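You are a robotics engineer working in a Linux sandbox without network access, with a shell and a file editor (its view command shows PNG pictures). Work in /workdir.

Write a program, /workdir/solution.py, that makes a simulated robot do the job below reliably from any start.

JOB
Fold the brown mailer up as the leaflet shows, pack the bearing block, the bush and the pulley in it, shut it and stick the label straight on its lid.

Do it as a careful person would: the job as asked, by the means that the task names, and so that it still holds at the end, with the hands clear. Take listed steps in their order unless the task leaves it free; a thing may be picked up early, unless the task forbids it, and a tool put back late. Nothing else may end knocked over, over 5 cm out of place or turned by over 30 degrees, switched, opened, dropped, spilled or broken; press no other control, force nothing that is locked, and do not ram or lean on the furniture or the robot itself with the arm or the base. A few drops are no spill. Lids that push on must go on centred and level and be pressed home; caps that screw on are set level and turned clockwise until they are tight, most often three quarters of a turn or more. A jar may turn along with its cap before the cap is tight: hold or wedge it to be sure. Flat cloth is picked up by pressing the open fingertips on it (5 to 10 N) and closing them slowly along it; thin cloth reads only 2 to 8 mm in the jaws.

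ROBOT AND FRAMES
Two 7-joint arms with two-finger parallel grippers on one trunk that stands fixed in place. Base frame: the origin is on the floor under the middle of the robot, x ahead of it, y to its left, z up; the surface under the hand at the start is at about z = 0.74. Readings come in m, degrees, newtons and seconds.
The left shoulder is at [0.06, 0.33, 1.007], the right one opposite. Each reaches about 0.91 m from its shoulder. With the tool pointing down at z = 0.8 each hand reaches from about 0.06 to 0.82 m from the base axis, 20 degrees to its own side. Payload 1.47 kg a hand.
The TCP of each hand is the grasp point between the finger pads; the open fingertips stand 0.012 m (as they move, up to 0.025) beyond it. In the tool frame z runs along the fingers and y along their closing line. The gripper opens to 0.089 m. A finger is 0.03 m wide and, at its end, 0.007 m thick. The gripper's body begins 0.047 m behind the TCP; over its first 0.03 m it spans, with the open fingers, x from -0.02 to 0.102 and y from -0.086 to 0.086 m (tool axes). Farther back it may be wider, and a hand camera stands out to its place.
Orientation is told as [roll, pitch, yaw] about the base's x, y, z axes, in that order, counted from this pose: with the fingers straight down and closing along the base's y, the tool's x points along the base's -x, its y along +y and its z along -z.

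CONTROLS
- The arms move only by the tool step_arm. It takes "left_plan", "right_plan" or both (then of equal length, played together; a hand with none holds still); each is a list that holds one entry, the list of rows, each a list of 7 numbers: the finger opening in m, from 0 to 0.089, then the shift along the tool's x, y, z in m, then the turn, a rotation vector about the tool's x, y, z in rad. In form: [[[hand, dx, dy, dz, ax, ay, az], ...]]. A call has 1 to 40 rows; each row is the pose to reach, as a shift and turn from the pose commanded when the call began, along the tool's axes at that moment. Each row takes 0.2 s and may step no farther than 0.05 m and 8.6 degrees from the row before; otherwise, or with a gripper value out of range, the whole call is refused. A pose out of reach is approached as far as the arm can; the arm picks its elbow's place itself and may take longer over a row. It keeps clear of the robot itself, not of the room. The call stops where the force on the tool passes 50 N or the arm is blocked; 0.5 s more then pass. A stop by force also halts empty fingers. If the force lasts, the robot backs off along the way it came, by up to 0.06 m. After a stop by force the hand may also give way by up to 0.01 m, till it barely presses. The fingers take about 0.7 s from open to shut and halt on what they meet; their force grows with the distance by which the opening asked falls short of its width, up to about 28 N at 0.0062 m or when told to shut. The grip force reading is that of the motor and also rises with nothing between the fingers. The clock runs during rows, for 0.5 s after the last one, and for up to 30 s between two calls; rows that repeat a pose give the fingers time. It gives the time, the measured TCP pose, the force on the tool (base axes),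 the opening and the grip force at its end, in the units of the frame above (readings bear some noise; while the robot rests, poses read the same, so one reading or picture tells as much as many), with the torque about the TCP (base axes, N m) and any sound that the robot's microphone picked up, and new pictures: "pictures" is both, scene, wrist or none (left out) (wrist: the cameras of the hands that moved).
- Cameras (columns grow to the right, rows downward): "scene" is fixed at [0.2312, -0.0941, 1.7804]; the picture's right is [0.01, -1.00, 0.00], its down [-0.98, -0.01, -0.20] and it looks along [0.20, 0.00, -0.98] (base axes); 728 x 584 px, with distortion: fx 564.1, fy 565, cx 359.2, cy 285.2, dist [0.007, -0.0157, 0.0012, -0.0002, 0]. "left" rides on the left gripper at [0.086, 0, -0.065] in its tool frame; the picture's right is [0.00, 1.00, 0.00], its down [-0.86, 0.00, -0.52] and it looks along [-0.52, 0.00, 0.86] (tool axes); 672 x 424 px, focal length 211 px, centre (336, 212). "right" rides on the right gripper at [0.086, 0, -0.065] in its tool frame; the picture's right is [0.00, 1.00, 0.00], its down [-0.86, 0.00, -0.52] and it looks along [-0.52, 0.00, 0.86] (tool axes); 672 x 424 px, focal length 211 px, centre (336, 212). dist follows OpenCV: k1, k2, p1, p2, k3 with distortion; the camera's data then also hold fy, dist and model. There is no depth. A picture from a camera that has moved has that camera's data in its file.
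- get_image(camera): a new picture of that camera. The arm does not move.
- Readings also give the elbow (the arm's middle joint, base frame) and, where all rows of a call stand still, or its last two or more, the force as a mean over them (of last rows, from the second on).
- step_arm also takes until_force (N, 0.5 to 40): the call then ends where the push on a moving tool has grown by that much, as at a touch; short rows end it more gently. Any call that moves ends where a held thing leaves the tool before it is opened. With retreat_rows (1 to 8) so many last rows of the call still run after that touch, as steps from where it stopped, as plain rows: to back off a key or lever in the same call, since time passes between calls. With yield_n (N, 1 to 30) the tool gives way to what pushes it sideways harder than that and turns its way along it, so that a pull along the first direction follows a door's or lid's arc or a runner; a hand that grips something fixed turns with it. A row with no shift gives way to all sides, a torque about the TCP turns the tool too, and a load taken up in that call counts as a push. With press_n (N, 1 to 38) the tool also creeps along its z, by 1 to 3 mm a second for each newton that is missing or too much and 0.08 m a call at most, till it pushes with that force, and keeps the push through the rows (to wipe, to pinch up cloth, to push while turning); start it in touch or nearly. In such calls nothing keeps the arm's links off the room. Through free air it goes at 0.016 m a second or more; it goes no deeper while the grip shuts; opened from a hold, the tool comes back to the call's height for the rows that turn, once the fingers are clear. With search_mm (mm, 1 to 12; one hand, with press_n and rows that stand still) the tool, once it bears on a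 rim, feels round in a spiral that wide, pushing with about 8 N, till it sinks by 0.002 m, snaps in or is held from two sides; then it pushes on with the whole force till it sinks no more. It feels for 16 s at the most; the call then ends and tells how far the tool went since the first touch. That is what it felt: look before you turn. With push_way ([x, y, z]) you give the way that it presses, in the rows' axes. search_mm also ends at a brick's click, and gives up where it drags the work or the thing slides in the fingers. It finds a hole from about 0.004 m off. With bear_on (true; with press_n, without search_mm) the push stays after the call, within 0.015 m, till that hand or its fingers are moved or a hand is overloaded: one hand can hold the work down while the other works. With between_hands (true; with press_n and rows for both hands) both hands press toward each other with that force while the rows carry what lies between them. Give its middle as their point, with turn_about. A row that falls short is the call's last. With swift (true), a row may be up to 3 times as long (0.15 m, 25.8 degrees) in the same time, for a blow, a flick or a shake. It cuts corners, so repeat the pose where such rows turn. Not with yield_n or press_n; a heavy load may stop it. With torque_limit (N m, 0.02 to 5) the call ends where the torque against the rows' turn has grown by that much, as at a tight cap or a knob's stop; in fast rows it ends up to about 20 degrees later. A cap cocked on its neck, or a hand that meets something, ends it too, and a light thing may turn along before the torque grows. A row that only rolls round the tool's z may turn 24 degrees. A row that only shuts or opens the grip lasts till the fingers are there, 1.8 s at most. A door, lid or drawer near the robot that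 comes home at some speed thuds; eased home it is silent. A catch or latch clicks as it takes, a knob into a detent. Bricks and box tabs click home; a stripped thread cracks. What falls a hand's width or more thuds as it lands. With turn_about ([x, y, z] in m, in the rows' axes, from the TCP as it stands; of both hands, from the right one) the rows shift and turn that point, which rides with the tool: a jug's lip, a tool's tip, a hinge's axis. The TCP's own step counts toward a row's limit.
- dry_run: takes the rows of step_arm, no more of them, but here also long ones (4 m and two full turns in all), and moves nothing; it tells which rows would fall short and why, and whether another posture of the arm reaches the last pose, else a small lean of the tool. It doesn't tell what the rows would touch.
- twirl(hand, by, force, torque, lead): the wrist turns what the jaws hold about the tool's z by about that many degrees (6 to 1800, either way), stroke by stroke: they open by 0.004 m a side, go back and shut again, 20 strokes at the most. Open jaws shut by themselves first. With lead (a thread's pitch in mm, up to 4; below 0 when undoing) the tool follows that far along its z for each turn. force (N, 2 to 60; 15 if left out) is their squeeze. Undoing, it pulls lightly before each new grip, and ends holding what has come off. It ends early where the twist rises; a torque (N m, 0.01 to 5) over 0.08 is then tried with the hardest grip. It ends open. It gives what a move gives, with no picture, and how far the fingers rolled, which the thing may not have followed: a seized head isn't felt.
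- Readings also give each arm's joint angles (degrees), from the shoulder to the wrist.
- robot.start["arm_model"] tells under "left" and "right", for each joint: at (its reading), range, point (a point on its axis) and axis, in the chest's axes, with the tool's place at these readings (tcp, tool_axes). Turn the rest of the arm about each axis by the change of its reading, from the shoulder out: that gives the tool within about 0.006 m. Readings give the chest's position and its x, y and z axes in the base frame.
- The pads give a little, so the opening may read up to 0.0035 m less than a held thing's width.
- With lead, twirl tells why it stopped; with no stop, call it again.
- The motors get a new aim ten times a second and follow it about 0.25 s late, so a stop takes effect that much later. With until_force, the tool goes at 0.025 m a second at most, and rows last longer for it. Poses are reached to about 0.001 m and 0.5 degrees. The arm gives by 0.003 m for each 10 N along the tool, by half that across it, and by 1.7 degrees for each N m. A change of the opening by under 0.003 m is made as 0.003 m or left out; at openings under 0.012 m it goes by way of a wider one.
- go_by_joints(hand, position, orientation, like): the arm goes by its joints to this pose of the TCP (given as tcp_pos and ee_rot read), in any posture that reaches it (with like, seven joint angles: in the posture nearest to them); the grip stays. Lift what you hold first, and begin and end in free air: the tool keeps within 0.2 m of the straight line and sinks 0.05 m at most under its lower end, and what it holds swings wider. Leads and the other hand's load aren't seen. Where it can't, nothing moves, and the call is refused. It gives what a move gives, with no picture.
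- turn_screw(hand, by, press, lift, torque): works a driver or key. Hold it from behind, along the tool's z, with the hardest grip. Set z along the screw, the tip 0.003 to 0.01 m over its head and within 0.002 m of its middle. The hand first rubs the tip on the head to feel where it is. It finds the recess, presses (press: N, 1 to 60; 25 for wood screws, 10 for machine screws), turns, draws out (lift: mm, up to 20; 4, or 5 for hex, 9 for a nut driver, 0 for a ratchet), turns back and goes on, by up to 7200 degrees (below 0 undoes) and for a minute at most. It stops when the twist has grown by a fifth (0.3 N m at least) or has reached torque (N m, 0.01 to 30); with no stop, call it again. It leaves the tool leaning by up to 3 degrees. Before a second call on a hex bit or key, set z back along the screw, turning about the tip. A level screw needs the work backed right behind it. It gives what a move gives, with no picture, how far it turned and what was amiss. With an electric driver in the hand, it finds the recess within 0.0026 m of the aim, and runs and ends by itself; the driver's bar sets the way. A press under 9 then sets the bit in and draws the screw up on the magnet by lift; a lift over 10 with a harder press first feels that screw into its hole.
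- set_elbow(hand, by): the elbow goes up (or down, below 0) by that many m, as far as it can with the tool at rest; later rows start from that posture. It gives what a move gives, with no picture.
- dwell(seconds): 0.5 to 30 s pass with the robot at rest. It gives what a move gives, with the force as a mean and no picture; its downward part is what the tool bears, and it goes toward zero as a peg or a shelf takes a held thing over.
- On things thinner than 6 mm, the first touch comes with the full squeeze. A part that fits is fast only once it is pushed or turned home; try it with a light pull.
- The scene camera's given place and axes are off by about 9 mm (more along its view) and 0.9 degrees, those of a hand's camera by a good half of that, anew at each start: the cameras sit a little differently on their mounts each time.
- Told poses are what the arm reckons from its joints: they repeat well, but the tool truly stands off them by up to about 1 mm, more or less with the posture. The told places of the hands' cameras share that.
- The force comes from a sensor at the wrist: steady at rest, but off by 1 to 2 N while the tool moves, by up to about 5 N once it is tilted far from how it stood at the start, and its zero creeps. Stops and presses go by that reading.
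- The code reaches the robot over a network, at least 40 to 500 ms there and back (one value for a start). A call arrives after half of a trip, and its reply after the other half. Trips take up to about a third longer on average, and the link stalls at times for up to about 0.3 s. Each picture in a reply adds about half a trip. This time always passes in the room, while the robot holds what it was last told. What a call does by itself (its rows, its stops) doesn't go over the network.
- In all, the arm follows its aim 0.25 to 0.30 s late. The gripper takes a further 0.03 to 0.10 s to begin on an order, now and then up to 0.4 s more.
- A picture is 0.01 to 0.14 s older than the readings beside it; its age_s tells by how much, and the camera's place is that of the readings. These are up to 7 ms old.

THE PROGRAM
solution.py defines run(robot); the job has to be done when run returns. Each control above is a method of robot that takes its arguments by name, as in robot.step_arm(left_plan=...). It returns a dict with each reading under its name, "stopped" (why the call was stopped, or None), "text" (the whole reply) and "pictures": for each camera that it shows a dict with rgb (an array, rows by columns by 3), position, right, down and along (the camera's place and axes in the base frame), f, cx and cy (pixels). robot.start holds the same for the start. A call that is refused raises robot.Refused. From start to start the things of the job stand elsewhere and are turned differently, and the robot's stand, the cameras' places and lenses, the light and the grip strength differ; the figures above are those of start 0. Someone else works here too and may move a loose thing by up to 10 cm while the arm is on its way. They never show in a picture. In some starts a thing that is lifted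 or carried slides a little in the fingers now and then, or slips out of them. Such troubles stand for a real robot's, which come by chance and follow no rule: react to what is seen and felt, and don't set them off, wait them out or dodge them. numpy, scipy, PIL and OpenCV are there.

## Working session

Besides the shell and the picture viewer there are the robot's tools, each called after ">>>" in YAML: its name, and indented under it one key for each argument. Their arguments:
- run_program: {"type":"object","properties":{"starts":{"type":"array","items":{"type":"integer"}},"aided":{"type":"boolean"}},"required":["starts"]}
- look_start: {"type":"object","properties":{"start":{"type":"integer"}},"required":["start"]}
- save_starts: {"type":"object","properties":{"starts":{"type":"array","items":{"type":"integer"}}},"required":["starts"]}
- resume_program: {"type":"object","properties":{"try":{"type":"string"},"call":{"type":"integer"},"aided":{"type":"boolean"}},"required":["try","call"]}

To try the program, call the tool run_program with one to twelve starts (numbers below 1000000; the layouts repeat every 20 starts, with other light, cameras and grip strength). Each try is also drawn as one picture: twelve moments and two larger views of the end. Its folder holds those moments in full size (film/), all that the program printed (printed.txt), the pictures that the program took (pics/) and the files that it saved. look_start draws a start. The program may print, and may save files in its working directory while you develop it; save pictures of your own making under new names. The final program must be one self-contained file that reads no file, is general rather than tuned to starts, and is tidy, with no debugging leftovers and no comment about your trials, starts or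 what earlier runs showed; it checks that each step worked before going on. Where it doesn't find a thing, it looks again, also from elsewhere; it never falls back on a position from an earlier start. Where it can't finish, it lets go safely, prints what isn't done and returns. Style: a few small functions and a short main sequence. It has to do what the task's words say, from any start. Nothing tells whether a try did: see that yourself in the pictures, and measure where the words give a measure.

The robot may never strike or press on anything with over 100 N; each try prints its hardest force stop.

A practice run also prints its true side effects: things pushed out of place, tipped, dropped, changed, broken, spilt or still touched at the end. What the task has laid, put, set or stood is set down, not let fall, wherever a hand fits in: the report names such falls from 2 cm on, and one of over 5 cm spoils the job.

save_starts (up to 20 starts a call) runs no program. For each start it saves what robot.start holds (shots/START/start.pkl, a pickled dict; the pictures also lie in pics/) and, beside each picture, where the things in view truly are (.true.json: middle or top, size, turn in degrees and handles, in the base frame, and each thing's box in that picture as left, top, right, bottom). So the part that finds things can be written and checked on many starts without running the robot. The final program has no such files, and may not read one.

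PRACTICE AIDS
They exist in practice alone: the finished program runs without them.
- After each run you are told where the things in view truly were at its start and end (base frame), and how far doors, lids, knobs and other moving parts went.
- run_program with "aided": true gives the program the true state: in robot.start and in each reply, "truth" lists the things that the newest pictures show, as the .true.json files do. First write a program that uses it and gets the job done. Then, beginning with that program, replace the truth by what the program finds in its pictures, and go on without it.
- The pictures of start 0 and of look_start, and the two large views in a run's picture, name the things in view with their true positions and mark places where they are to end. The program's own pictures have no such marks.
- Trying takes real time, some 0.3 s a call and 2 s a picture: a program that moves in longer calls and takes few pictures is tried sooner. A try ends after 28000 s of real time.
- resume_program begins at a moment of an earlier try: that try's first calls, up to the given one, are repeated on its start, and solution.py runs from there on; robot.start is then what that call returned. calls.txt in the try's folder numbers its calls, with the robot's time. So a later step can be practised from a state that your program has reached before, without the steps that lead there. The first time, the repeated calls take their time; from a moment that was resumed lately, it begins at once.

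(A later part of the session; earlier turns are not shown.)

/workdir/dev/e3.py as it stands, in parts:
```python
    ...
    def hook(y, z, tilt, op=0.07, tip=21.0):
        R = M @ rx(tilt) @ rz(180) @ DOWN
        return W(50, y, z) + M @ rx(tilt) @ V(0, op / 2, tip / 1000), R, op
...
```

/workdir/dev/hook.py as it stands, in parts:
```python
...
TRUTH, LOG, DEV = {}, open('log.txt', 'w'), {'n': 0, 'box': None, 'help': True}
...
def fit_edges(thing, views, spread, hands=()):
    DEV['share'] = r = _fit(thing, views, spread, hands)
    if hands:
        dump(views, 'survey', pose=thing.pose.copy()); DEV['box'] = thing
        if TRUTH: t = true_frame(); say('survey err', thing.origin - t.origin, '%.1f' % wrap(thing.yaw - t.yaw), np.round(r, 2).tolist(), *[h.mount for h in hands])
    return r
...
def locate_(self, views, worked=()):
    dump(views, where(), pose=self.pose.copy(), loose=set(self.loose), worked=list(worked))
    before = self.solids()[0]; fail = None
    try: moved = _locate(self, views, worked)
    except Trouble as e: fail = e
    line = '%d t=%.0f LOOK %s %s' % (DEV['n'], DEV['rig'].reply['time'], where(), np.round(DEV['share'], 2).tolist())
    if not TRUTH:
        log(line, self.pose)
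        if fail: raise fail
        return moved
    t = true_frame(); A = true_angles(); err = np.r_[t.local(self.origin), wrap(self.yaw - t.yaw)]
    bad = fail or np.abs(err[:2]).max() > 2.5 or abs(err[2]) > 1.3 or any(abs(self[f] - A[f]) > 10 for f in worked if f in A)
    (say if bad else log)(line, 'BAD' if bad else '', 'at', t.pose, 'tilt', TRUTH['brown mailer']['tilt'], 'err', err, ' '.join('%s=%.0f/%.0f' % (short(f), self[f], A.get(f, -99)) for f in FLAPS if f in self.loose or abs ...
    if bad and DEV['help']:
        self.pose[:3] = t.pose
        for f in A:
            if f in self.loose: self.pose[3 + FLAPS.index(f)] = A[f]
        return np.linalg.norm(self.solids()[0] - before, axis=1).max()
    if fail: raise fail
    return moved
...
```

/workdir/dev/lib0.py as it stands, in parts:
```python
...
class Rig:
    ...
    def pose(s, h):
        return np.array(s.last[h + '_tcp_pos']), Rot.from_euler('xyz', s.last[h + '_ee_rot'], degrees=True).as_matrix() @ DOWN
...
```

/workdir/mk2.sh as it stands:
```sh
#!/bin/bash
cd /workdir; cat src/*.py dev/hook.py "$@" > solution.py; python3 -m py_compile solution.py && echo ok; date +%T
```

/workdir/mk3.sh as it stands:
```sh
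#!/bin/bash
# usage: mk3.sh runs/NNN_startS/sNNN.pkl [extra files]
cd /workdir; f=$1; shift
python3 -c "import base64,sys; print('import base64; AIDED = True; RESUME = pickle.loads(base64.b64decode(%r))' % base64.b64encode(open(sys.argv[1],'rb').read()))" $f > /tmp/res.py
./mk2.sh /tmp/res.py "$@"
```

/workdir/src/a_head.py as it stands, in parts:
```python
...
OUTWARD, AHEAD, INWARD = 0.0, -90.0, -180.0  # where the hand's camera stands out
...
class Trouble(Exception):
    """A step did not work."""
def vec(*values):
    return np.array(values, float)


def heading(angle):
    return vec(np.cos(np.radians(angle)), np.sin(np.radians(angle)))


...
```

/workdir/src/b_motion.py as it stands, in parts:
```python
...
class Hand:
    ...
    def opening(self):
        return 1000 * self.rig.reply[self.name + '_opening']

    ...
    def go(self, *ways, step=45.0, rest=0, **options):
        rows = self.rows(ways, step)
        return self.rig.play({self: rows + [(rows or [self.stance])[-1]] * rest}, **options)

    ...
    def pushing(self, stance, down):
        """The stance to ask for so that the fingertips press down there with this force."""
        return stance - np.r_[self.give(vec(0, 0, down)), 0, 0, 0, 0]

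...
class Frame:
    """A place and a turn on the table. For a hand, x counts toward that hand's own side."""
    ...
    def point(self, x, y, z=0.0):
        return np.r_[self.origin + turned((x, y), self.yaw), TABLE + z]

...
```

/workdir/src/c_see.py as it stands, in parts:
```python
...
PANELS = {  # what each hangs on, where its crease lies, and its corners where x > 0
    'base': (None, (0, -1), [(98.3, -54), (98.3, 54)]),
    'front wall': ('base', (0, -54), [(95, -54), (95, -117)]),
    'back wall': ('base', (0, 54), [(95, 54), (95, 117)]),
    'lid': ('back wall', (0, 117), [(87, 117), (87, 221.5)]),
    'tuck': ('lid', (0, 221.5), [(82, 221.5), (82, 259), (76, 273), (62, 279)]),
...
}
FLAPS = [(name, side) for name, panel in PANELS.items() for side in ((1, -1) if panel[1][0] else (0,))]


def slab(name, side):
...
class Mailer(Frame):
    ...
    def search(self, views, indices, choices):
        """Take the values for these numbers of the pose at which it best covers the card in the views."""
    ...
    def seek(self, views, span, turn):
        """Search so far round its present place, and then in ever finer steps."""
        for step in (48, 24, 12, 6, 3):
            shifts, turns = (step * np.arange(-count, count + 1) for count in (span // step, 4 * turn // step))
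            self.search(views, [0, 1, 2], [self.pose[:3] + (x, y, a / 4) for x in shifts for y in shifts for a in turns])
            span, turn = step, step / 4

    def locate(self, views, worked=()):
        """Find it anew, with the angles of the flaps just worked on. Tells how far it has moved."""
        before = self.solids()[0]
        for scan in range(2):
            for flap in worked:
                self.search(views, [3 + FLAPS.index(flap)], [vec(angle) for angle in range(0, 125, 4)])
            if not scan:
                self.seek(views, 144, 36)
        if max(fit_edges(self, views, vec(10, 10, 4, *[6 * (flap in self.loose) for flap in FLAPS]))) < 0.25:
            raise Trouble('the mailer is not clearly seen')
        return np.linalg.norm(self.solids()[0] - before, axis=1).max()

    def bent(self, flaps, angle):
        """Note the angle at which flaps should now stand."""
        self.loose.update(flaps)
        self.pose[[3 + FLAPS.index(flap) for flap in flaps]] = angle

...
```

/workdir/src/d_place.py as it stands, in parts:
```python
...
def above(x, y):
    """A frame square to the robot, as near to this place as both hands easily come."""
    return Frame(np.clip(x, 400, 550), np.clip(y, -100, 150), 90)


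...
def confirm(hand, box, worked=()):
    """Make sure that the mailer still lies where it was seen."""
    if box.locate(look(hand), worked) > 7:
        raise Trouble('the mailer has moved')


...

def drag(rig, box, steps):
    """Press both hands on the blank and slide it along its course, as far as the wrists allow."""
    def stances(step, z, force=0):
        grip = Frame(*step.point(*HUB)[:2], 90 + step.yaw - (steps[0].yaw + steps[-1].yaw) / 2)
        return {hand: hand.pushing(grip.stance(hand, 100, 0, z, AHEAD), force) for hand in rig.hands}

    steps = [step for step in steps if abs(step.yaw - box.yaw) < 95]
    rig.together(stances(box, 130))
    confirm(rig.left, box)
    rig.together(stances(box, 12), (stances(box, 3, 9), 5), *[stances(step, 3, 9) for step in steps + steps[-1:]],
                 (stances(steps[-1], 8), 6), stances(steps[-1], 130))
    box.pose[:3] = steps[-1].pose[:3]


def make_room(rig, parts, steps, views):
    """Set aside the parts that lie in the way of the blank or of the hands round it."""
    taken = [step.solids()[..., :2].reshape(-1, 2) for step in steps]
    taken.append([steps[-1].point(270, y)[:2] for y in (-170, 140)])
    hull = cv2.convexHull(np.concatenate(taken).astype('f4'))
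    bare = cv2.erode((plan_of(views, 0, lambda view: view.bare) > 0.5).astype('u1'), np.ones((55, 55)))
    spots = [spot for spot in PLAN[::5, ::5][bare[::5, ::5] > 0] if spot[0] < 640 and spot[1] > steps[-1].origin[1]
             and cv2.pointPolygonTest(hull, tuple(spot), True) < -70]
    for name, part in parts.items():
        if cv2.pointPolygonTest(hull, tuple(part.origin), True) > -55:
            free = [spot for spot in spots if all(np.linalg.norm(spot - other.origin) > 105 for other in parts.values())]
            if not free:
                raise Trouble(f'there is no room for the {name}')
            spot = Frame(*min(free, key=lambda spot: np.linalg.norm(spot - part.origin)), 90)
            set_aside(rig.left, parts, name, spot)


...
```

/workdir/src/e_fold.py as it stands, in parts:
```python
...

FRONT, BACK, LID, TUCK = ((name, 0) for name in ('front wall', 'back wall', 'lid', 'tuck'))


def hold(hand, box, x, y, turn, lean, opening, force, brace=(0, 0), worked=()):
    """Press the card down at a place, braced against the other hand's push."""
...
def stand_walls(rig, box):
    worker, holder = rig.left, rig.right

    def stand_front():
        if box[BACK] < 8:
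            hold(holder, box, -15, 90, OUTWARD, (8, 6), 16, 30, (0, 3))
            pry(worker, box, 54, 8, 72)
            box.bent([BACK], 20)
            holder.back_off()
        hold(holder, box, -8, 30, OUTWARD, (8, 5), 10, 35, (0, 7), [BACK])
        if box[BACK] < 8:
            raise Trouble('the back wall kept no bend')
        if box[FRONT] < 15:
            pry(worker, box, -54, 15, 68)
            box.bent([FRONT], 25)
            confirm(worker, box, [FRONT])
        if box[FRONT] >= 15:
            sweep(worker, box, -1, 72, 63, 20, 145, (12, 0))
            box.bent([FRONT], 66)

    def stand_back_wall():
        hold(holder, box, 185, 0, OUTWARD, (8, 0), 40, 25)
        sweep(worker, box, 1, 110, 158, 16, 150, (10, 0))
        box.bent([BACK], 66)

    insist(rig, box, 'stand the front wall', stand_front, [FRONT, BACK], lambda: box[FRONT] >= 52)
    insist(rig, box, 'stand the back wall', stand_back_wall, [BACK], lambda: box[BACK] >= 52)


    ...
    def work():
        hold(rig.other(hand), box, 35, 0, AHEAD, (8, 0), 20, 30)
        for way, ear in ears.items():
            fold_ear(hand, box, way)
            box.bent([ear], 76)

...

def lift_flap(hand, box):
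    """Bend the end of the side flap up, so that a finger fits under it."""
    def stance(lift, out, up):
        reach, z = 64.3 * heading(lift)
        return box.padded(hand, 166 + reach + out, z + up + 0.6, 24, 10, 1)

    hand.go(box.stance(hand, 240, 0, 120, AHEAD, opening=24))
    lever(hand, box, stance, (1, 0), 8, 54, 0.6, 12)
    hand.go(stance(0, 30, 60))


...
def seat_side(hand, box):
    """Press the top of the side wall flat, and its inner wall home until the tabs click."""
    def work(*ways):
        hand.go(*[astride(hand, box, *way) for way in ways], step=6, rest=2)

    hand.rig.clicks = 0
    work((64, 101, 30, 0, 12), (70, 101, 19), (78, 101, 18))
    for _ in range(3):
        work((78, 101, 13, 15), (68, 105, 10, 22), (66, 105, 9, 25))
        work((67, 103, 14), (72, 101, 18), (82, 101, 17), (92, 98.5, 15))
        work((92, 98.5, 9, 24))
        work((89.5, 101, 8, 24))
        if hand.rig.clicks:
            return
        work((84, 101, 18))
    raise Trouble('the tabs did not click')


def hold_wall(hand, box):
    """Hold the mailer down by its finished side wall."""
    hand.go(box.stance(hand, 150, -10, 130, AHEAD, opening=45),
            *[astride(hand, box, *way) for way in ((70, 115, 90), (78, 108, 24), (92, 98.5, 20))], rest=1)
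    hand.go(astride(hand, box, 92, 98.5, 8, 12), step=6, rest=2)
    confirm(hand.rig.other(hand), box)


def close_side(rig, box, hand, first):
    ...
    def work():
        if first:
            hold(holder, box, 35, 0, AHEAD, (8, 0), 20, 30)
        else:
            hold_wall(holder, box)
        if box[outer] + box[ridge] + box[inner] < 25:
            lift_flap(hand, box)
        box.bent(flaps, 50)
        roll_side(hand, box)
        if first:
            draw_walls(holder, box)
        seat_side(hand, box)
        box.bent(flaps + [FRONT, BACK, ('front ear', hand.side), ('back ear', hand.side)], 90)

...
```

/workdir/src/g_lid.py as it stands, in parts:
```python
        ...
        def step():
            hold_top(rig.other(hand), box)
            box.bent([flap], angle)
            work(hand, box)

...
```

View /workdir/runs/072_start16/film.png

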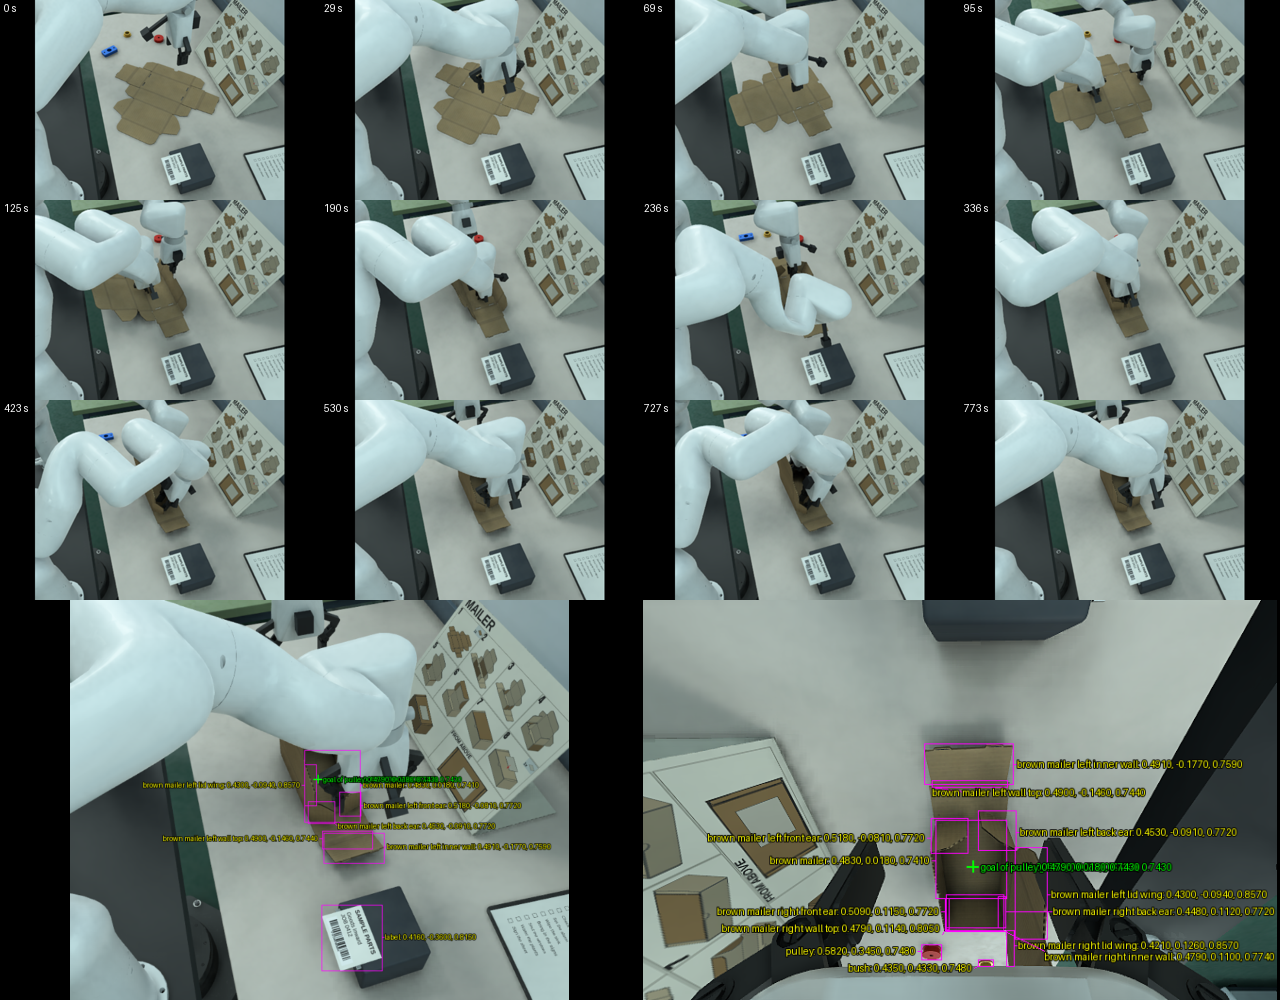

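```bash
cd /workdir; python3 - <<'E'
p='src/d_place.py'; s=open(p).read()
a=s.index('def drag('); b=s.index('def make_room(')
s=s[:a]+'''def drag(rig, box, steps):
    """Press a hand on the farther side flap and slide the blank along its course, as far as the wrist allows."""
    def stance(step, z, force=0):
        grip = Frame(*step.point(x, 0)[:2], 90 + step.yaw - halfway)
        return hand.pushing(grip.stance(hand, 0, 0, z, AHEAD, opening=60), force)

    steps = [step for step in steps if abs(step.yaw - box.yaw) < 95]
    halfway = (box.yaw + steps[-1].yaw) / 2
    x = np.copysign(135, heading(halfway)[0])
    hand = rig.left if x * heading(halfway)[1] > 0 else rig.right
    other = rig.other(hand)
    other.go(above(*box.origin).stance(other, 370, 0, 230, OUTWARD, opening=89))
    hand.go(stance(box, 150), rest=2)
    confirm(hand, box)
    hand.go(stance(box, 12), (stance(box, 3, 8), 5), *[(stance(step, 3, 8), 10) for step in steps], rest=1)
    box.pose[:3] = steps[-1].pose[:3]


'''+s[b:]
open(p,'w').write(s)

p='src/c_see.py'; s=open(p).read()
s=s.replace("'base': (None, (0, -1), ","'base': (None, (0, 54), ")
s=s.replace('''FLAPS = [(name, side) for name, panel in PANELS.items() for side in ((1, -1) if panel[1][0] else (0,))]
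''','''FLAPS = [(name, side) for name, panel in PANELS.items() for side in ((1, -1) if panel[1][0] else (0,))]
BASE, FRONT, BACK, LID, TUCK = FLAPS[:5]
''')
a=s.index('    def locate(self'); b=s.index('    def bent(')
s=s[:a]+'''    def scan(self, views, flap):
        """Search for the angle of a flap. With a bent back crease, the blank may rock over onto its lid."""
        angles = range(0, 125, 4)
        if flap == BACK:
            self.search(views, [3, 3 + FLAPS.index(BACK)], [vec(0, a) for a in angles] + [vec(-a, a) for a in angles[2:12]])
        else:
            self.search(views, [3 + FLAPS.index(flap)], [vec(a) for a in angles])

    def locate(self, views, worked=()):
        """Find it anew, with the angles of the flaps just worked on. Tells how far it has moved."""
        before = self.pose[:3].copy()
        for flap in worked:
            self.scan(views, flap)
        self.seek(views, 144, 36)
        for flap in worked:
            self.scan(views, flap)
        if max(fit_edges(self, views, vec(10, 10, 4, *[6 * (flap in self.loose) for flap in FLAPS]))) < 0.25:
            raise Trouble('the mailer is not clearly seen')
        return np.linalg.norm((self.pose[:3] - before) * (1, 1, 2))

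'''+s[b:]
open(p,'w').write(s)

p='src/e_fold.py'; s=open(p).read()
s=s.replace('''FRONT, BACK, LID, TUCK = ((name, 0) for name in ('front wall', 'back wall', 'lid', 'tuck'))


''','')
s=s.replace("hold(holder, box, 185, 0, OUTWARD, (8, 0), 40, 25)","hold(holder, box, 185, 0, OUTWARD, (8, 0), 40, 25, worked=[BACK])")
s=s.replace("[FRONT, BACK], lambda: box[FRONT]","[BACK, FRONT], lambda: box[FRONT]")
s=s.replace('''def lift_flap(hand, box):''','''def press_ear(hand, box, way):
    """Fold an ear right round to its upright wall, so that it stays off the side flap."""
    def stance(x, y, z=26):
        return box.stance(hand, x, way * y, z, AHEAD, (0, -25 * (way > 0)))

    hand.go(stance(150, 15, 100), stance(150, 20), *[(stance(x, y), 15) for x, y in ((90, 20), (70, 23), (66, 29))], rest=2)
    hand.go(stance(70, 20), stance(70, 15, 100), step=20)


def lift_flap(hand, box):''')
s=s.replace('''        else:
            hold_wall(holder, box)
''','''        else:
            hold_wall(holder, box)
            for way in (1, -1):
                press_ear(hand, box, way)
''')
s=s.replace('''        work((67, 103, 14), (72, 101, 18), (82, 101, 17), (92, 98.5, 15))
''','''        work((67, 103, 14), (72, 101, 18), (82, 101, 17), (92, 98.5, 15))
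        if hand.opening() < 8:
            raise Trouble('the side wall is not between the fingers')
''')
open(p,'w').write(s)
p='dev/hook.py'; s=open(p).read()
s=s.replace("        self.pose[:3] = t.pose\n","        self.pose[:3] = t.pose\n")
s=s.replace("    bad = fail or np.abs","    bad = fail or TRUTH['brown mailer']['tilt'] < 5 and np.abs")
open(p,'w').write(s)
E
./mk3.sh runs/072_start16/s150.pkl
```

```text
ok
11:53:01
```

>>> resume_program:
  try: "072_start16"
  call: 150
  aided: true

```text
start 16: the program ran to its end; ended at 753 s after 188 calls; force stops 1, the hardest at 50 N; side effects: none; picture: runs/077_start16/film.png
truly, at the start (base frame, m): brown mailer middle [0.513, 0.027, 0.741], turned 136.0 degrees; bearing block middle [0.321, 0.324, 0.748], turned 22.0 degrees; brown mailer inside top [0.51, 0.024, 0.743], turned 136.0 degrees; bush middle [0.435, 0.433, 0.748], turned 132.0 degrees; pulley middle [0.582, 0.345, 0.748], turned -136.0 degrees; label middle [0.416, -0.36, 0.815], turned -90.0 degrees; brown mailer left back ear middle [0.54, -0.116, 0.741], turned to 0.0 degrees (shut 90.0, open 0.0); brown mailer back wall middle [0.454, -0.035, 0.741], turned to -0.0 degrees (shut 90.0, open 0.0); brown mailer left lid wing middle [0.475, -0.171, 0.741], turned to 0.0 degrees (shut 90.0, open 0.0); brown mailer lid middle [0.396, -0.095, 0.741], turned to -0.0 degrees (shut 90.0, open 0.0); brown mailer left outer wall middle [0.607, -0.063, 0.741], turned to -0.0 degrees (shut 90.0, open 0.0); brown mailer left wall top middle [0.632, -0.087, 0.741], turned to 0.0 degrees (shut 90.0, open 0.0); brown mailer left inner wall middle [0.657, -0.111, 0.741], turned to 0.0 degrees (shut 90.0, open 0.0); brown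 mailer tuck flap middle [0.34, -0.153, 0.741], turned to -0.0 degrees (shut 90.0, open 0.0); brown mailer left front ear middle [0.657, 0.006, 0.741], turned to -0.0 degrees (shut 90.0, open 0.0); brown mailer right inner wall middle [0.369, 0.165, 0.741], turned to 0.0 degrees (shut 90.0, open 0.0)
truly, at the end (base frame, m): label middle [0.472, 0.038, 0.804], turned -89.0 degrees; brown mailer left wall top middle [0.476, -0.078, 0.805], turned to 88.2 degrees (shut 90.0, open 0.0); brown mailer right wall top middle [0.468, 0.113, 0.805], turned to 84.8 degrees (shut 90.0, open 0.0); brown mailer left outer wall middle [0.476, -0.081, 0.773], turned to 89.6 degrees (shut 90.0, open 0.0); brown mailer right outer wall middle [0.468, 0.116, 0.773], turned to 89.6 degrees (shut 90.0, open 0.0); brown mailer left lid wing middle [0.474, -0.069, 0.779], turned to 91.6 degrees (shut 90.0, open 0.0); brown mailer left inner wall middle [0.476, -0.074, 0.774], turned to 91.2 degrees (shut 90.0, open 0.0); brown mailer right lid wing middle [0.467, 0.104, 0.779], turned to 91.9 degrees (shut 90.0, open 0.0); brown mailer right inner wall middle [0.468, 0.109, 0.774], turned to 94.5 degrees (shut 90.0, open 0.0); label feeder middle [0.466, -0.36, 0.777], turned -90.0 degrees; brown mailer lid middle [0.471, 0.017, 0.802], turned to 91.4 degrees (shut 90.0, open 0.0); brown mailer front wall middle [0.526, 0.02, 0.773], turned to 89.2 degrees (shut 90.0, open 0.0); brown mailer back wall middle [0.418, 0.015, 0.773], turned to 91.1 degrees (shut 90.0, open 0.0); leaflet middle [0.824, 0.0, 0.873], turned -90.0 degrees
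truly, parts that move: brown mailer left back ear turns from 90 (shut) to 0 (open) degrees: 0 at the start, -3.3 to 161.3 on the way, 89.5 at the end; brown mailer back wall turns from 90 (shut) to 0 (open) degrees: -0 at the start, -0 to 91.2 on the way, 91.1 at the end; brown mailer left lid wing turns from 90 (shut) to 0 (open) degrees: 0 at the start, -9.2 to 172 on the way, 91.6 at the end; brown mailer lid turns from 90 (shut) to 0 (open) degrees: -0 at the start, -0.6 to 91.4 on the way, 91.4 at the end; brown mailer left outer wall turns from 90 (shut) to 0 (open) degrees: -0 at the start, -0.1 to 90.4 on the way, 89.6 at the end; brown mailer left wall top turns from 90 (shut) to 0 (open) degrees: 0 at the start, -0.6 to 93.9 on the way, 88.2 at the end; brown mailer left inner wall turns from 90 (shut) to 0 (open) degrees: 0 at the start, -0.5 to 135.2 on the way, 91.2 at the end; brown mailer tuck flap turns from 90 (shut) to 0 (open) degrees: -0 at the start, -0 to 117.1 on the way, 88.2 at the end
steps sidwall@150 beabloc@182 thebush@202 thepull@221 thetuck@240 thewing@250 thewing@260 thelid@270 end@338
label [21.  -0.8] yaw -1 [0.802, 0.806]
```

```bash
cd /workdir; cat runs/077_start16/log.txt | grep -v "stand_back\|back_off" | cut -c1-165 | sed 's/q3 //; s/q7 //; s/ tip / /; s/ err / /' | head -150
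```

```text
===== lock a side wall 150
151 t=358 hold_wall<close_side l [92.8 16.8] 33.1 [-2.5 -1.2  5.1] F [-1.4  3. ] 11.0 op 9.6 -21 10 
152 t=360 hold_wall<close_side l [94.7 16.1] 19.0 [-2.6 -5.2 10.3] F [-0.4  0.7] 20.0 op 9.6 -21 10 
153 t=360 LOOK confirm<hold_wall [0.89]  at [471.   18.   92.9] tilt 0 [ 0.2 -0.   0.1] fw=91/91 bw=88/88 feR=57/-99 beR=71/-99 rL=90/86 iwL=90/94
154 t=366 press_ear<close_side r [65.4 29.4] 32.7 [-0.6  0.4  0.3] F [ 0.6 -0.9] 0.3 op 0.0 21 29 
155 t=368 press_ear<close_side r [70.2 15.6] 106.6 [0.2 0.6 0.2] F [0.3 0.3] 0.2 op 0.0 21 29 
156 t=371 press_ear<close_side r [ 65.9 -28.4] 26.0 [-0.1  0.6 -0. ] F [0.7 0.7] 0.4 op 0.0 18 38 
157 t=373 press_ear<close_side r [ 69.7 -15. ] 100.0 [-0.3 -0.  -0. ] F [-0.3 -0.2] 0.6 op 0.0 21 35 
158 t=376 lift_flap<close_side r [239.7  -0.1] 119.5 [-0.3 -0.1 -0.5] F [ 0.  -0.3] 0.4 op 24.1 14 12 
159 t=378 lever<lift_flap r [225.3  -0.6] 12.0 [-0.1 -0.6 -0.6] F [ 0.3 -0.6] 0.1 op 24.1 13 -3 
160 t=380 lever<lift_flap r [219.1  -0.6] 2.8 [ 0.6 -0.6  0.1] F [1.5 0.9] 2.3 op 24.4 13 -2 
161 t=382 bear<lever r [216.1   0.3] 2.9 [ 1.3  0.  -0.3] F [3.1 0.6] 1.4 op 24.8 13 -1 
162 t=383 bear<lever r [215.5   0.3] 2.9 [ 3.3 -0.4 -0.3] F [6.3 0.9] 1.7 op 25.1 13 -1 
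163 t=384 bear<lever r [215.3   0.3] 2.9 [ 4.  -0.9 -0.1] F [7.4 0.5] 3.2 op 25.1 13 -1 
164 t=386 bear<lever r [215.1   0.9] 3.0 [ 4.3 -0.2 -0.7] F [7.4 0.3] 1.4 op 25.7 13 -1 
165 t=388 lever<lift_flap r [188.    1.7] 54.7 [ 2.6 -0.8  1.7] F [4.9 0.8] 5.1 op 24.8 14 4 
166 t=389 lever<lift_flap r [210.3   0.1] 64.0 [ 0.4  0.1 -0.7] F [-0.3  0.6] 0.2 op 24.1 13 0 
167 t=390 lift_flap<close_side r [248.5   0. ] 61.9 [ 0.   0.  -0.7] F [-0.2  0.9] 0.3 op 24.1 11 -5 
168 t=392 roll_side<close_side r [218.7   0.1] 12.1 [-0.3  0.1 -0.1] F [0.  0.7] 0.8 op 36.3 14 -22 
169 t=398 roll_side<close_side r [47.3  0.4] 111.8 [-0.4  0.4  0.5] F [ 0.2 -0. ] 2.1 op 36.3 21 9 
170 t=404 roll_side<close_side r [81.4  0.5] 37.2 [0.1 0.5 0.2] F [-0.3 -0.1] 2.1 op 42.2 11 34 
171 t=407 seat_side<close_side r [86.8 17.7] 26.9 [-2.7 -0.3  1. ] F [-5.1 -2.5] 1.2 op 24.8 13 23 
173 t=411 seat_side<close_side r [85.1 15.3] 16.6 [ -4.6 -10.1  15.8] F [-0.7  1.6] 31.2 op 37.3 13 23 
174 t=414 seat_side<close_side r [94.1 17.3] 24.3 [-1.1 -0.7  1.3] F [-0.2  1.1] 4.0 op 9.6 13 22 
175 t=416 seat_side<close_side r [94.5 15.8] 17.9 [-4.7 -9.3 16.3] F [-0.9 -0.2] 30.4 op 9.6 13 22 heard: click, click
176 t=419 seat_side<close_side r [94.2 15.2] 16.0 [-5.  -9.8 15.2] F [-1.3 -0.7] 27.2 op 11.2 13 22 
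182 t=429 LOOK inspect<close_side [0.86, 0.83]  at [474.   19.   92.9] tilt 0 [-0.3  0.6 -0. ] fw=91/-99 bw=90/-99 feR=90/90 beR=89/-99 owR=89/90 rR=89/88 rL=90/
===== pack the bearing block 182
183 t=434 pack_part<run l [198.8 -29.9] 140.1 [0.1 0.  0.1] F [-0.3 -0.1] 0.1 op 88.8 -3 15 
184 t=437 pick<pack_part l [427.4 123.8] 121.2 [-0.6  0.5 -0.1] F [0.2 0.4] 0.1 op 88.8 -18 -12 
185 PART find_part<pick bearing block true [324. 440. 748.] tilt 0 inbox [428.2 128.3] [-5. -1.  0.]
186 t=439 pick<pack_part l [427.3 124.9] 27.5 [0.3 0.6 0.2] F [-0.1  0.2] 0.1 op 68.0 -20 -14 
187 t=440 pick<pack_part l [427.4 124.4] 5.6 [ 0.3  0.1 -0.2] F [-0.2  0.2] 0.1 op 68.0 -21 -15 
188 t=442 pick<pack_part l [426.9 124.4] 5.5 [-0.2 -0.  -0.4] F [-0.2  0.1] -0.9 op 38.0 -20 -15 
189 t=443 pick<pack_part l [427.6 124.4] 36.0 [0.6 0.  0.1] F [-0.1  0. ] -1.1 op 38.0 -20 -13 
190 t=448 pack_part<run l [ 43.7 -11.3] 88.0 [-0.  -0.3  0.3] F [-0.1  0. ] -0.9 op 38.0 4 41 
191 t=448 LOOK confirm<pack_part [0.69]  at [474.   19.   92.9] tilt 0 [-0.5  1.1 -0.1] rL=90/85 iwL=90/94
192 t=450 set_down<pack_part l [49.  -6.3] 25.8 [ 0.5 -0.3 -0.4] F [-0.1  0. ] -0.9 op 38.0 4 42 
193 t=452 set_down<pack_part l [50.3 -5.9] 10.5 [0.5 0.1 0.3] F [-0.3 -0.1] -0.8 op 38.0 4 42 
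194 t=454 set_down<pack_part l [49.9 -6.3] 10.3 [ 0.1 -0.3  0.1] F [-0.2  0. ] 0.1 op 45.2 4 42 
195 t=455 set_down<pack_part l [ 42.1 -31.1] 109.3 [-0.  -0.1  0.4] F [-0.  -0.1] -0.2 op 45.2 4 40 
199 t=460 LOOK inspect<pack_part [0.83, 0.79]  at [474.   19.   92.9] tilt 0 [-0.4  1.4 -0.1] rL=90/85 iwL=90/94
200 t=464 packed<pack_part l [ 59.9 -29.7] 169.9 [-0.1  0.3 -0.1] F [-0.4  0.1] -0.3 op 88.8 -1 122 
202 PART find_part<packed bearing block true [473.  68. 751.] tilt 0 inbox [49.4 -2.8] [-1. -2. -3.]
===== pack the bush 202
203 t=468 pack_part<run l [198.3 -29.9] 140.6 [-0.5 -0.3  0.6] F [-0.1  0. ] -0.1 op 88.8 -3 14 
204 t=470 pick<pack_part l [412.  19.] 124.8 [0.1 0.5 0.2] F [0.5 0.2] -0.2 op 88.8 -16 -12 
205 PART find_part<pick bush true [435. 433. 748.] tilt 0 inbox [415.8  17.6] [ 0.  0. 48.]
206 t=472 pick<pack_part l [416.   17.7] 30.3 [ 0.2  0.2 -0.3] F [ 0.1 -0. ] 0.0 op 60.7 -20 -15 
207 t=474 pick<pack_part l [415.7  17.4] 9.3 [-0.1 -0.2  0.2] F [-0.1  0. ] 0.2 op 60.7 -19 -15 
208 t=475 pick<pack_part l [415.5  17.9] 9.1 [-0.3  0.3 -0.1] F [0.1 0.1] -0.3 op 31.4 -19 -15 
209 t=477 pick<pack_part l [415.7  17.2] 39.4 [-0.1 -0.4  0.2] F [-0.  -0.2] -1.1 op 31.4 -20 -14 
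210 t=481 pack_part<run l [-0.1 17.7] 87.7 [-0.1 -0.3  0.1] F [ 0.1 -0. ] -0.9 op 31.4 1 31 
211 t=481 LOOK confirm<pack_part [0.78]  at [474.   19.   92.9] tilt 0 [-0.4  1.3 -0.1] rL=90/85 iwL=90/94
212 t=484 set_down<pack_part l [ 0.3 22.7] 26.2 [ 0.3 -0.3  0.1] F [-0.1  0. ] -1.1 op 31.4 -0 29 
213 t=486 set_down<pack_part l [ 0.3 23.4] 10.7 [0. 0. 0.] F [0. 0.] -0.4 op 31.4 -0 28 
214 t=487 set_down<pack_part l [ 0.4 23.1] 10.6 [ 0.1 -0.3 -0.1] F [0. 0.] -0.1 op 37.6 -0 28 
215 t=489 set_down<pack_part l [-0.3 -2.5] 107.8 [-0.3 -0.5  0.2] F [-0.3  0. ] -0.3 op 37.6 -1 30 
218 t=492 LOOK inspect<pack_part [0.85, 0.81]  at [474.   19.   92.9] tilt 0 [-0.4  1.4 -0.1] rL=90/85 iwL=90/94
219 t=496 packed<pack_part l [ 59.1 -30.2] 170.0 [-0.9 -0.2  0. ] F [-0.6 -0.1] 0.1 op 88.8 -8 122 
221 PART find_part<packed bush true [449.  17. 751.] tilt 0 inbox [-0.4 23.7] [  1.  -2. -45.]
===== pack the pulley 221
222 t=500 pack_part<run l [198.9 -29.9] 140.2 [ 0.1 -0.3  0.2] F [-0.4 -0.1] 0.1 op 88.8 -10 14 
223 t=502 pick<pack_part l [ 321.9 -124.5] 121.6 [0.1 0.5 0.8] F [ 0.2 -0.3] 0.2 op 88.8 -20 -7 
224 PART find_part<pick pulley true [582. 345. 748.] tilt 0 inbox [ 320.8 -125. ] [ -3.   1. -44.]
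225 t=504 pick<pack_part l [ 322.7 -121.3] 27.6 [0.8 0.8 0.8] F [-0.  -0.3] 0.2 op 78.9 -17 -10 
226 t=506 pick<pack_part l [ 321.8 -121.2] 5.7 [-0.1  0.8  0.4] F [-0.2 -0.2] 0.4 op 78.9 -16 -10 
227 t=506 pick<pack_part l [ 322.1 -121.4] 5.8 [0.2 0.6 0.5] F [-0.1 -0.2] -0.7 op 47.9 -17 -10 
228 t=508 pick<pack_part l [ 322.4 -121.6] 35.2 [ 0.5  0.5 -0.1] F [-0.3  0. ] -0.5 op 47.9 -18 -9 
229 t=512 pack_part<run l [-39.6 -14.2] 87.6 [-0.9 -0.2 -0.4] F [ 0.2 -0.3] -0.5 op 47.9 -3 30 
230 t=512 LOOK confirm<pack_part [0.79]  at [474.   19.   92.9] tilt 0 [-0.4  1.2 -0.1] 
231 t=515 set_down<pack_part l [-44.   -9.5] 26.0 [-0.5 -0.5 -0.5] F [0. 0.] -0.7 op 47.9 -4 27 
232 t=516 set_down<pack_part l [-44.7  -9.3] 10.3 [ 0.1 -0.3 -0.2] F [-0.1 -0.2] -0.6 op 47.9 -4 26 
233 t=518 set_down<pack_part l [-44.7  -9.6] 10.5 [ 0.1 -0.6 -0. ] F [-0.4  0. ] 0.1 op 55.4 -4 26 
234 t=520 set_down<pack_part l [-37.4 -34.4] 108.6 [-0.3 -0.4 -0.7] F [-0.1 -0.1] 0.0 op 55.4 -6 28 
237 t=523 LOOK inspect<pack_part [0.81, 0.8]  at [474.   19.   92.9] tilt 0 [-0.3  1.4 -0.1] rL=90/85 iwL=90/94
238 t=526 packed<pack_part l [ 59.2 -30.3] 169.9 [-0.8 -0.3 -0.1] F [-0.2  0.1] -0.2 op 88.4 -13 121 
240 PART find_part<packed pulley true [488. -26. 751.] tilt 0 inbox [-45.3 -13.2] [-1.  0. 42.]
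===== bend the tuck 240
241 t=532 hold_top<bend l [105.3   0.1] 68.4 [-0.4  0.1  0.1] F [0.2 0.1] -0.6 op 24.1 -31 -40 
242 t=534 hold_top<bend l [106.1  -0.2] 55.8 [-2.8 -5.9 10.4] F [-3.3 -2.7] 14.7 op 26.7 -30 -45 
243 t=534 LOOK confirm<hold_top [0.8]  at [474.   19.   92.9] tilt 0 [-0.4  1.3 -0.1] rL=90/85 iwL=90/94
244 t=544 bend_tuck<bend r [61.5 51. ] 201.6 [-0.5 -1.  -0.4] F [-0.2  1.1] 0.5 op 5.9 -14 -153 
245 t=548 bend_tuck<bend r [61.6 22.2] 153.2 [-0.4 -1.2  0.7] F [-1.4 -0.7] 4.1 op 3.3 -16 -37 
246 t=552 bend_tuck<bend r [170.1  22.9] 183.1 [ 0.1  0.3 -0.8] F [-0.3  1.1] 0.7 op 24.1 -24 -92 
250 t=558 LOOK inspect<bend [0.88, 0.77]  at [472.   19.   92.9] tilt 0 [-0.3  0.4 -0.4] t=60/-99 rL=90/85 iwL=90/94
===== bend the wing 250
251 t=564 hold_top<bend l [106.1  -0.1] 68.2 [ 0.4 -0.1 -0.1] F [-0.2  0.2] -0.5 op 24.4 -41 -41 
252 t=566 hold_top<bend l [106.2  -0.2] 55.8 [-2.7 -5.9 10.4] F [-1.7 -3.5] 15.6 op 26.7 -43 -46 
253 t=566 LOOK confirm<hold_top [0.79]  at [472.   19.   92.9] tilt 0 [-0.6  0.3 -0.2] t=60/-99 rL=90/85 iwL=90/94
254 t=574 bend_wing<bend r [133.9 106.9] 107.5 [ 0.9 -0.1 -0.5] F [-0.4  0.8] 0.0 op 56.1 -32 -148 
255 t=580 bend_wing<bend r [55.8 51.4] 108.4 [ 2.8 -1.6  0.4] F [5.5 0.7] 2.7 op 7.9 -24 -144 
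256 t=582 bend_wing<bend r [174.9  49.2] 142.3 [ 0.1 -0.2 -0.7] F [0.5 0.9] -0.3 op 55.4 -33 -142 
260 t=590 LOOK inspect<bend [0.85, 0.91]  at [472.   20.   92.9] tilt 0 [-0.4  0.3  0. ] t=60/-99 rL=90/85 iwL=90/94 wR=91/92
===== bend the wing 260
261 t=596 hold_top<bend r [105.9   0.1] 67.7 [ 0.2  0.1 -0.6] F [0.2 0.3] 0.0 op 24.4 -18 -39 
262 t=598 hold_top<bend r [107.2  -0.6] 55.4 [-1.7 -6.8 10.7] F [-1.6 -2.8] 17.6 op 27.1 -17 -43 
263 t=598 LOOK confirm<hold_top [0.81]  at [472.   20.   92.9] tilt 0 [-0.3  0.8 -0.4] t=60/-99 wR=92/92
264 t=606 bend_wing<bend l [132.3 107.1] 108.7 [-0.7  0.1  0.7] F [-0.1 -0.1] -0.4 op 56.4 -84 -119 
265 t=612 bend_wing<bend l [54.9 50.7] 108.8 [ 1.9 -2.3  0.8] F [ 6.1 -0.8] 2.5 op 7.9 -93 -115 
266 t=614 bend_wing<bend l [174.3  49.8] 143.6 [-0.5  0.4  0.6] F [-0.2 -0.2] -0.4 op 55.4 -86 -114 
270 t=622 LOOK inspect<bend [0.88, 0.82]  at [472.   19.   92.9] tilt 0 [-0.5  0.2 -0.3] t=60/-99 rL=90/85 iwL=90/94 wR=89/92 wL=90/92
===== shut the lid 270
271 t=627 hold_top<close r [106.3   0.2] 67.3 [ 0.6  0.2 -1. ] F [-0.   0.3] 0.3 op 24.4 -24 -40 
272 t=630 hold_top<close r [107.   -0.1] 55.6 [-1.9 -6.2 10.9] F [-2.  -2.4] 18.2 op 27.1 -23 -44 
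273 t=630 LOOK confirm<hold_top [0.88]  at [472.   19.   92.9] tilt 0 [-0.7  0.6 -0.7] t=60/-99 wR=90/92 wL=71/92
274 t=633 close_lid<close l [-0.7 22. ] 155.9 [-0.7  0.3 -0.3] F [-0.4  0.2] 0.3 op 88.8 -8 154 
275 t=637 close_lid<close l [ -0.2 -45.4] 131.6 [-0.2  0.   1.5] F [-0.1  1.1] 3.0 op 89.1 -9 146 
276 t=640 close_lid<close l [  0.  -22.9] 111.9 [ 0.  -2.7  2.7] F [-0.8 -2.8] 3.5 op 35.3 -2 118 
277 t=642 close_lid<close l [ -0.1 -33. ] 88.0 [-0.1 -1.6  2.3] F [-0.3 -2. ] 4.1 op 36.0 -0 116 
278 t=645 close_lid<close l [ -0.5 -42.6] 88.3 [-0.5 -0.2  2. ] F [-1.2  0. ] 2.8 op 44.9 -16 147 
279 t=647 close_lid<close l [ -0.5 -44.1] 72.3 [-0.5 -0.4  0.6] F [-1.  -0.5] 2.4 op 44.9 -16 147 
280 t=648 close_lid<close l [ -0.1 -43.5] 133.9 [-0.1  0.1  0.2] F [-0.3  0. ] 0.3 op 44.9 -15 144 
284 t=654 LOOK inspect<shut [0.87, 0.82]  at [472.   18.   92.3] tilt 0 [-0.3 -0.5  0.2] l=86/-99 t=85/-99 rL=90/85 iwL=90/94 wR=89/92 wL=70/92
285 t=659 take_label<stick_label r [375.5  83.4] 190.5 [-0.2 -0.1  0.5] F [0.5 0.4] 0.3 op 88.8 -42 14 
286 LABEL edge 224 true [ 416. -360.  815.] [0.53] [-0.4 -0.5  0.2]
287 t=664 take_label<stick_label r [399.7 102. ] 75.3 [0.5 0.2 0.3] F [-0.1  0.6] 0.7 op 30.0 -105 -25 
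288 t=665 take_label<stick_label r [400.4 102.1] 82.0 [1.2 0.2 7. ] F [3.2 9. ] 20.7 op 1.3 -105 -25 
289 t=669 take_label<stick_label r [399.  108.8] 170.6 [ 0.1 -0.5  0.6] F [-0.1  0.1] 0.8 op 0.3 -88 -20 
290 t=672 lay_label<stick_label l [148.9 -20.1] 169.4 [-1.1 -0.1 -0.6] F [-0.2 -0.2] -0.5 op 88.8 -18 23 
291 t=677 lay_label<stick_label r [-24.5  27.1] 170.0 [-0.  -0.4 -1.2] F [0.1 0.6] 1.3 op 0.3 -92 -2 
292 t=679 lay_label<stick_label r [-24.4  27.4] 119.7 [ 0.1 -0.1 -1.5] F [0.1 0.3] 0.5 op 0.3 -100 -7 
294 t=683 lay_label<stick_label r [ 1.5 27.8] 85.6 [ 0.3  0.3 -0.9] F [-0.2  0.9] 0.4 op 0.3 -104 -11 
295 t=685 lay_label<stick_label l [51.5 -0.3] 78.1 [-0.  -0.3 -0.7] F [-0.2  0. ] 0.0 op 0.0 -17 18 
296 t=688 lay_label<stick_label l [50.6 -0.8] 64.8 [0. 0. 0.] F [-0.3  0.3] 1.0 op 0.0 -16 17 
297 t=688 lay_label<stick_label l [50.7 -0.9] 64.8 [ 0.1 -0.1  2. ] F [-0.3 -0.6] 2.9 op 0.0 -16 17 
298 t=690 lay_label<stick_label r [ 4.  28.5] 74.6 [ 0.1  1.  -0.4] F [2.1 1.8] 0.9 op 0.3 -106 -12 
299 t=691 lay_label<stick_label r [ 3.4 27.2] 75.7 [-0.2 -0.3 -0.4] F [-0.6  0.4] 2.3 op 9.6 -106 -12 
300 t=694 lay_label<stick_label r [43.9 27.6] 83.4 [ 0.2  0.1 -0.7] F [0.8 0.6] 0.5 op 9.9 -103 -14 
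301 t=699 lay_label<stick_label r [201.3 -11.8] 169.2 [ 0.6 -0.6 -0.8] F [-0.2 -0.2] 0.2 op 88.8 -63 108 
303 t=701 stick_label<run r [201.2 -11.6] 169.2 [ 0.6 -0.4 -0.8] F [-0.1 -0.1] 0.2 op 88.8 -63 108 
304 t=702 press_label<stick_label l [ 52.2 -16.3] 78.0 [ 0.7 -0.3  0.5] F [-0.2  0.1] -0.1 op 0.0 -18 29 
305 t=705 press_label<stick_label l [ 51.9 -15.9] 63.6 [0. 0. 0.] F [-0.2  0.1] 0.3 op 0.0 -17 29 
306 t=706 press_label<stick_label l [ 52.2 -16. ] 78.0 [ 0.7 -0.   0.5] F [-0.2  0.1] -0.2 op 0.0 -17 29 
307 t=707 press_label<stick_label l [51.7 16. ] 77.3 [ 0.2  0.  -0.2] F [-0.1 -0.4] -0.1 op 0.0 -17 32 
308 t=709 press_label<stick_label l [51.4 15.9] 65.1 [0. 0. 0.] F [-0.1  0.1] 0.5 op 0.0 -16 32 
309 t=710 press_label<stick_label l [51.8 16.8] 76.4 [ 0.3  0.8 -1.1] F [-0.5 -0.1] -0.2 op 0.0 -16 33 
310 t=711 press_label<stick_label l [ 35.1 -15.5] 77.0 [ 0.6  0.5 -0.5] F [-0.2  0. ] -0.1 op 0.0 -16 31 
311 t=713 press_label<stick_label l [ 35.3 -15.5] 63.8 [0. 0. 0.] F [0. 0.] 0.7 op 0.0 -15 30 
312 t=714 press_label<stick_label l [ 33.7 -16.3] 77.3 [-0.8 -0.3 -0.2] F [-0.1  0.1] -0.2 op 0.0 -16 31 
313 t=716 press_label<stick_label l [34.  15.5] 77.4 [-0.5 -0.5 -0.1] F [-0.1  0. ] 0.0 op 0.0 -15 34 
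314 t=718 press_label<stick_label l [33.8 15.6] 65.0 [0. 0. 0.] F [-0.  -0.1] 0.2 op 0.0 -15 34 
315 t=719 press_label<stick_label l [35.  16.1] 77.4 [ 0.5  0.1 -0.1] F [-0.1  0.1] -0.1 op 0.0 -15 35 
316 t=720 press_label<stick_label l [ 18.2 -16.2] 76.9 [-0.3 -0.2 -0.6] F [-0.2  0.2] 0.0 op 0.0 -14 33 
317 t=722 press_label<stick_label l [ 18.4 -16.2] 63.6 [0. 0. 0.] F [-0.3 -0.2] 0.5 op 0.0 -14 33 
318 t=723 press_label<stick_label l [ 18.6 -15.2] 77.7 [0.1 0.8 0.2] F [-0.6 -0.1] 0.2 op 0.0 -14 32 
319 t=724 press_label<stick_label l [19.1 16. ] 77.9 [0.6 0.  0.4] F [-0.2  0.1] -0.2 op 0.0 -14 35 
320 t=726 press_label<stick_label l [18.8 16.2] 64.9 [0. 0. 0.] F [0.1 0.1] 0.8 op 0.0 -13 35 
321 t=727 press_label<stick_label l [18.9 16.2] 77.4 [ 0.4  0.2 -0.1] F [-0.3  0. ] -0.2 op 0.0 -13 36 
322 t=729 press_label<stick_label l [  1.9 -15.9] 77.6 [-0.6  0.1  0.1] F [-0.1  0.3] 0.0 op 0.0 -13 34 
```

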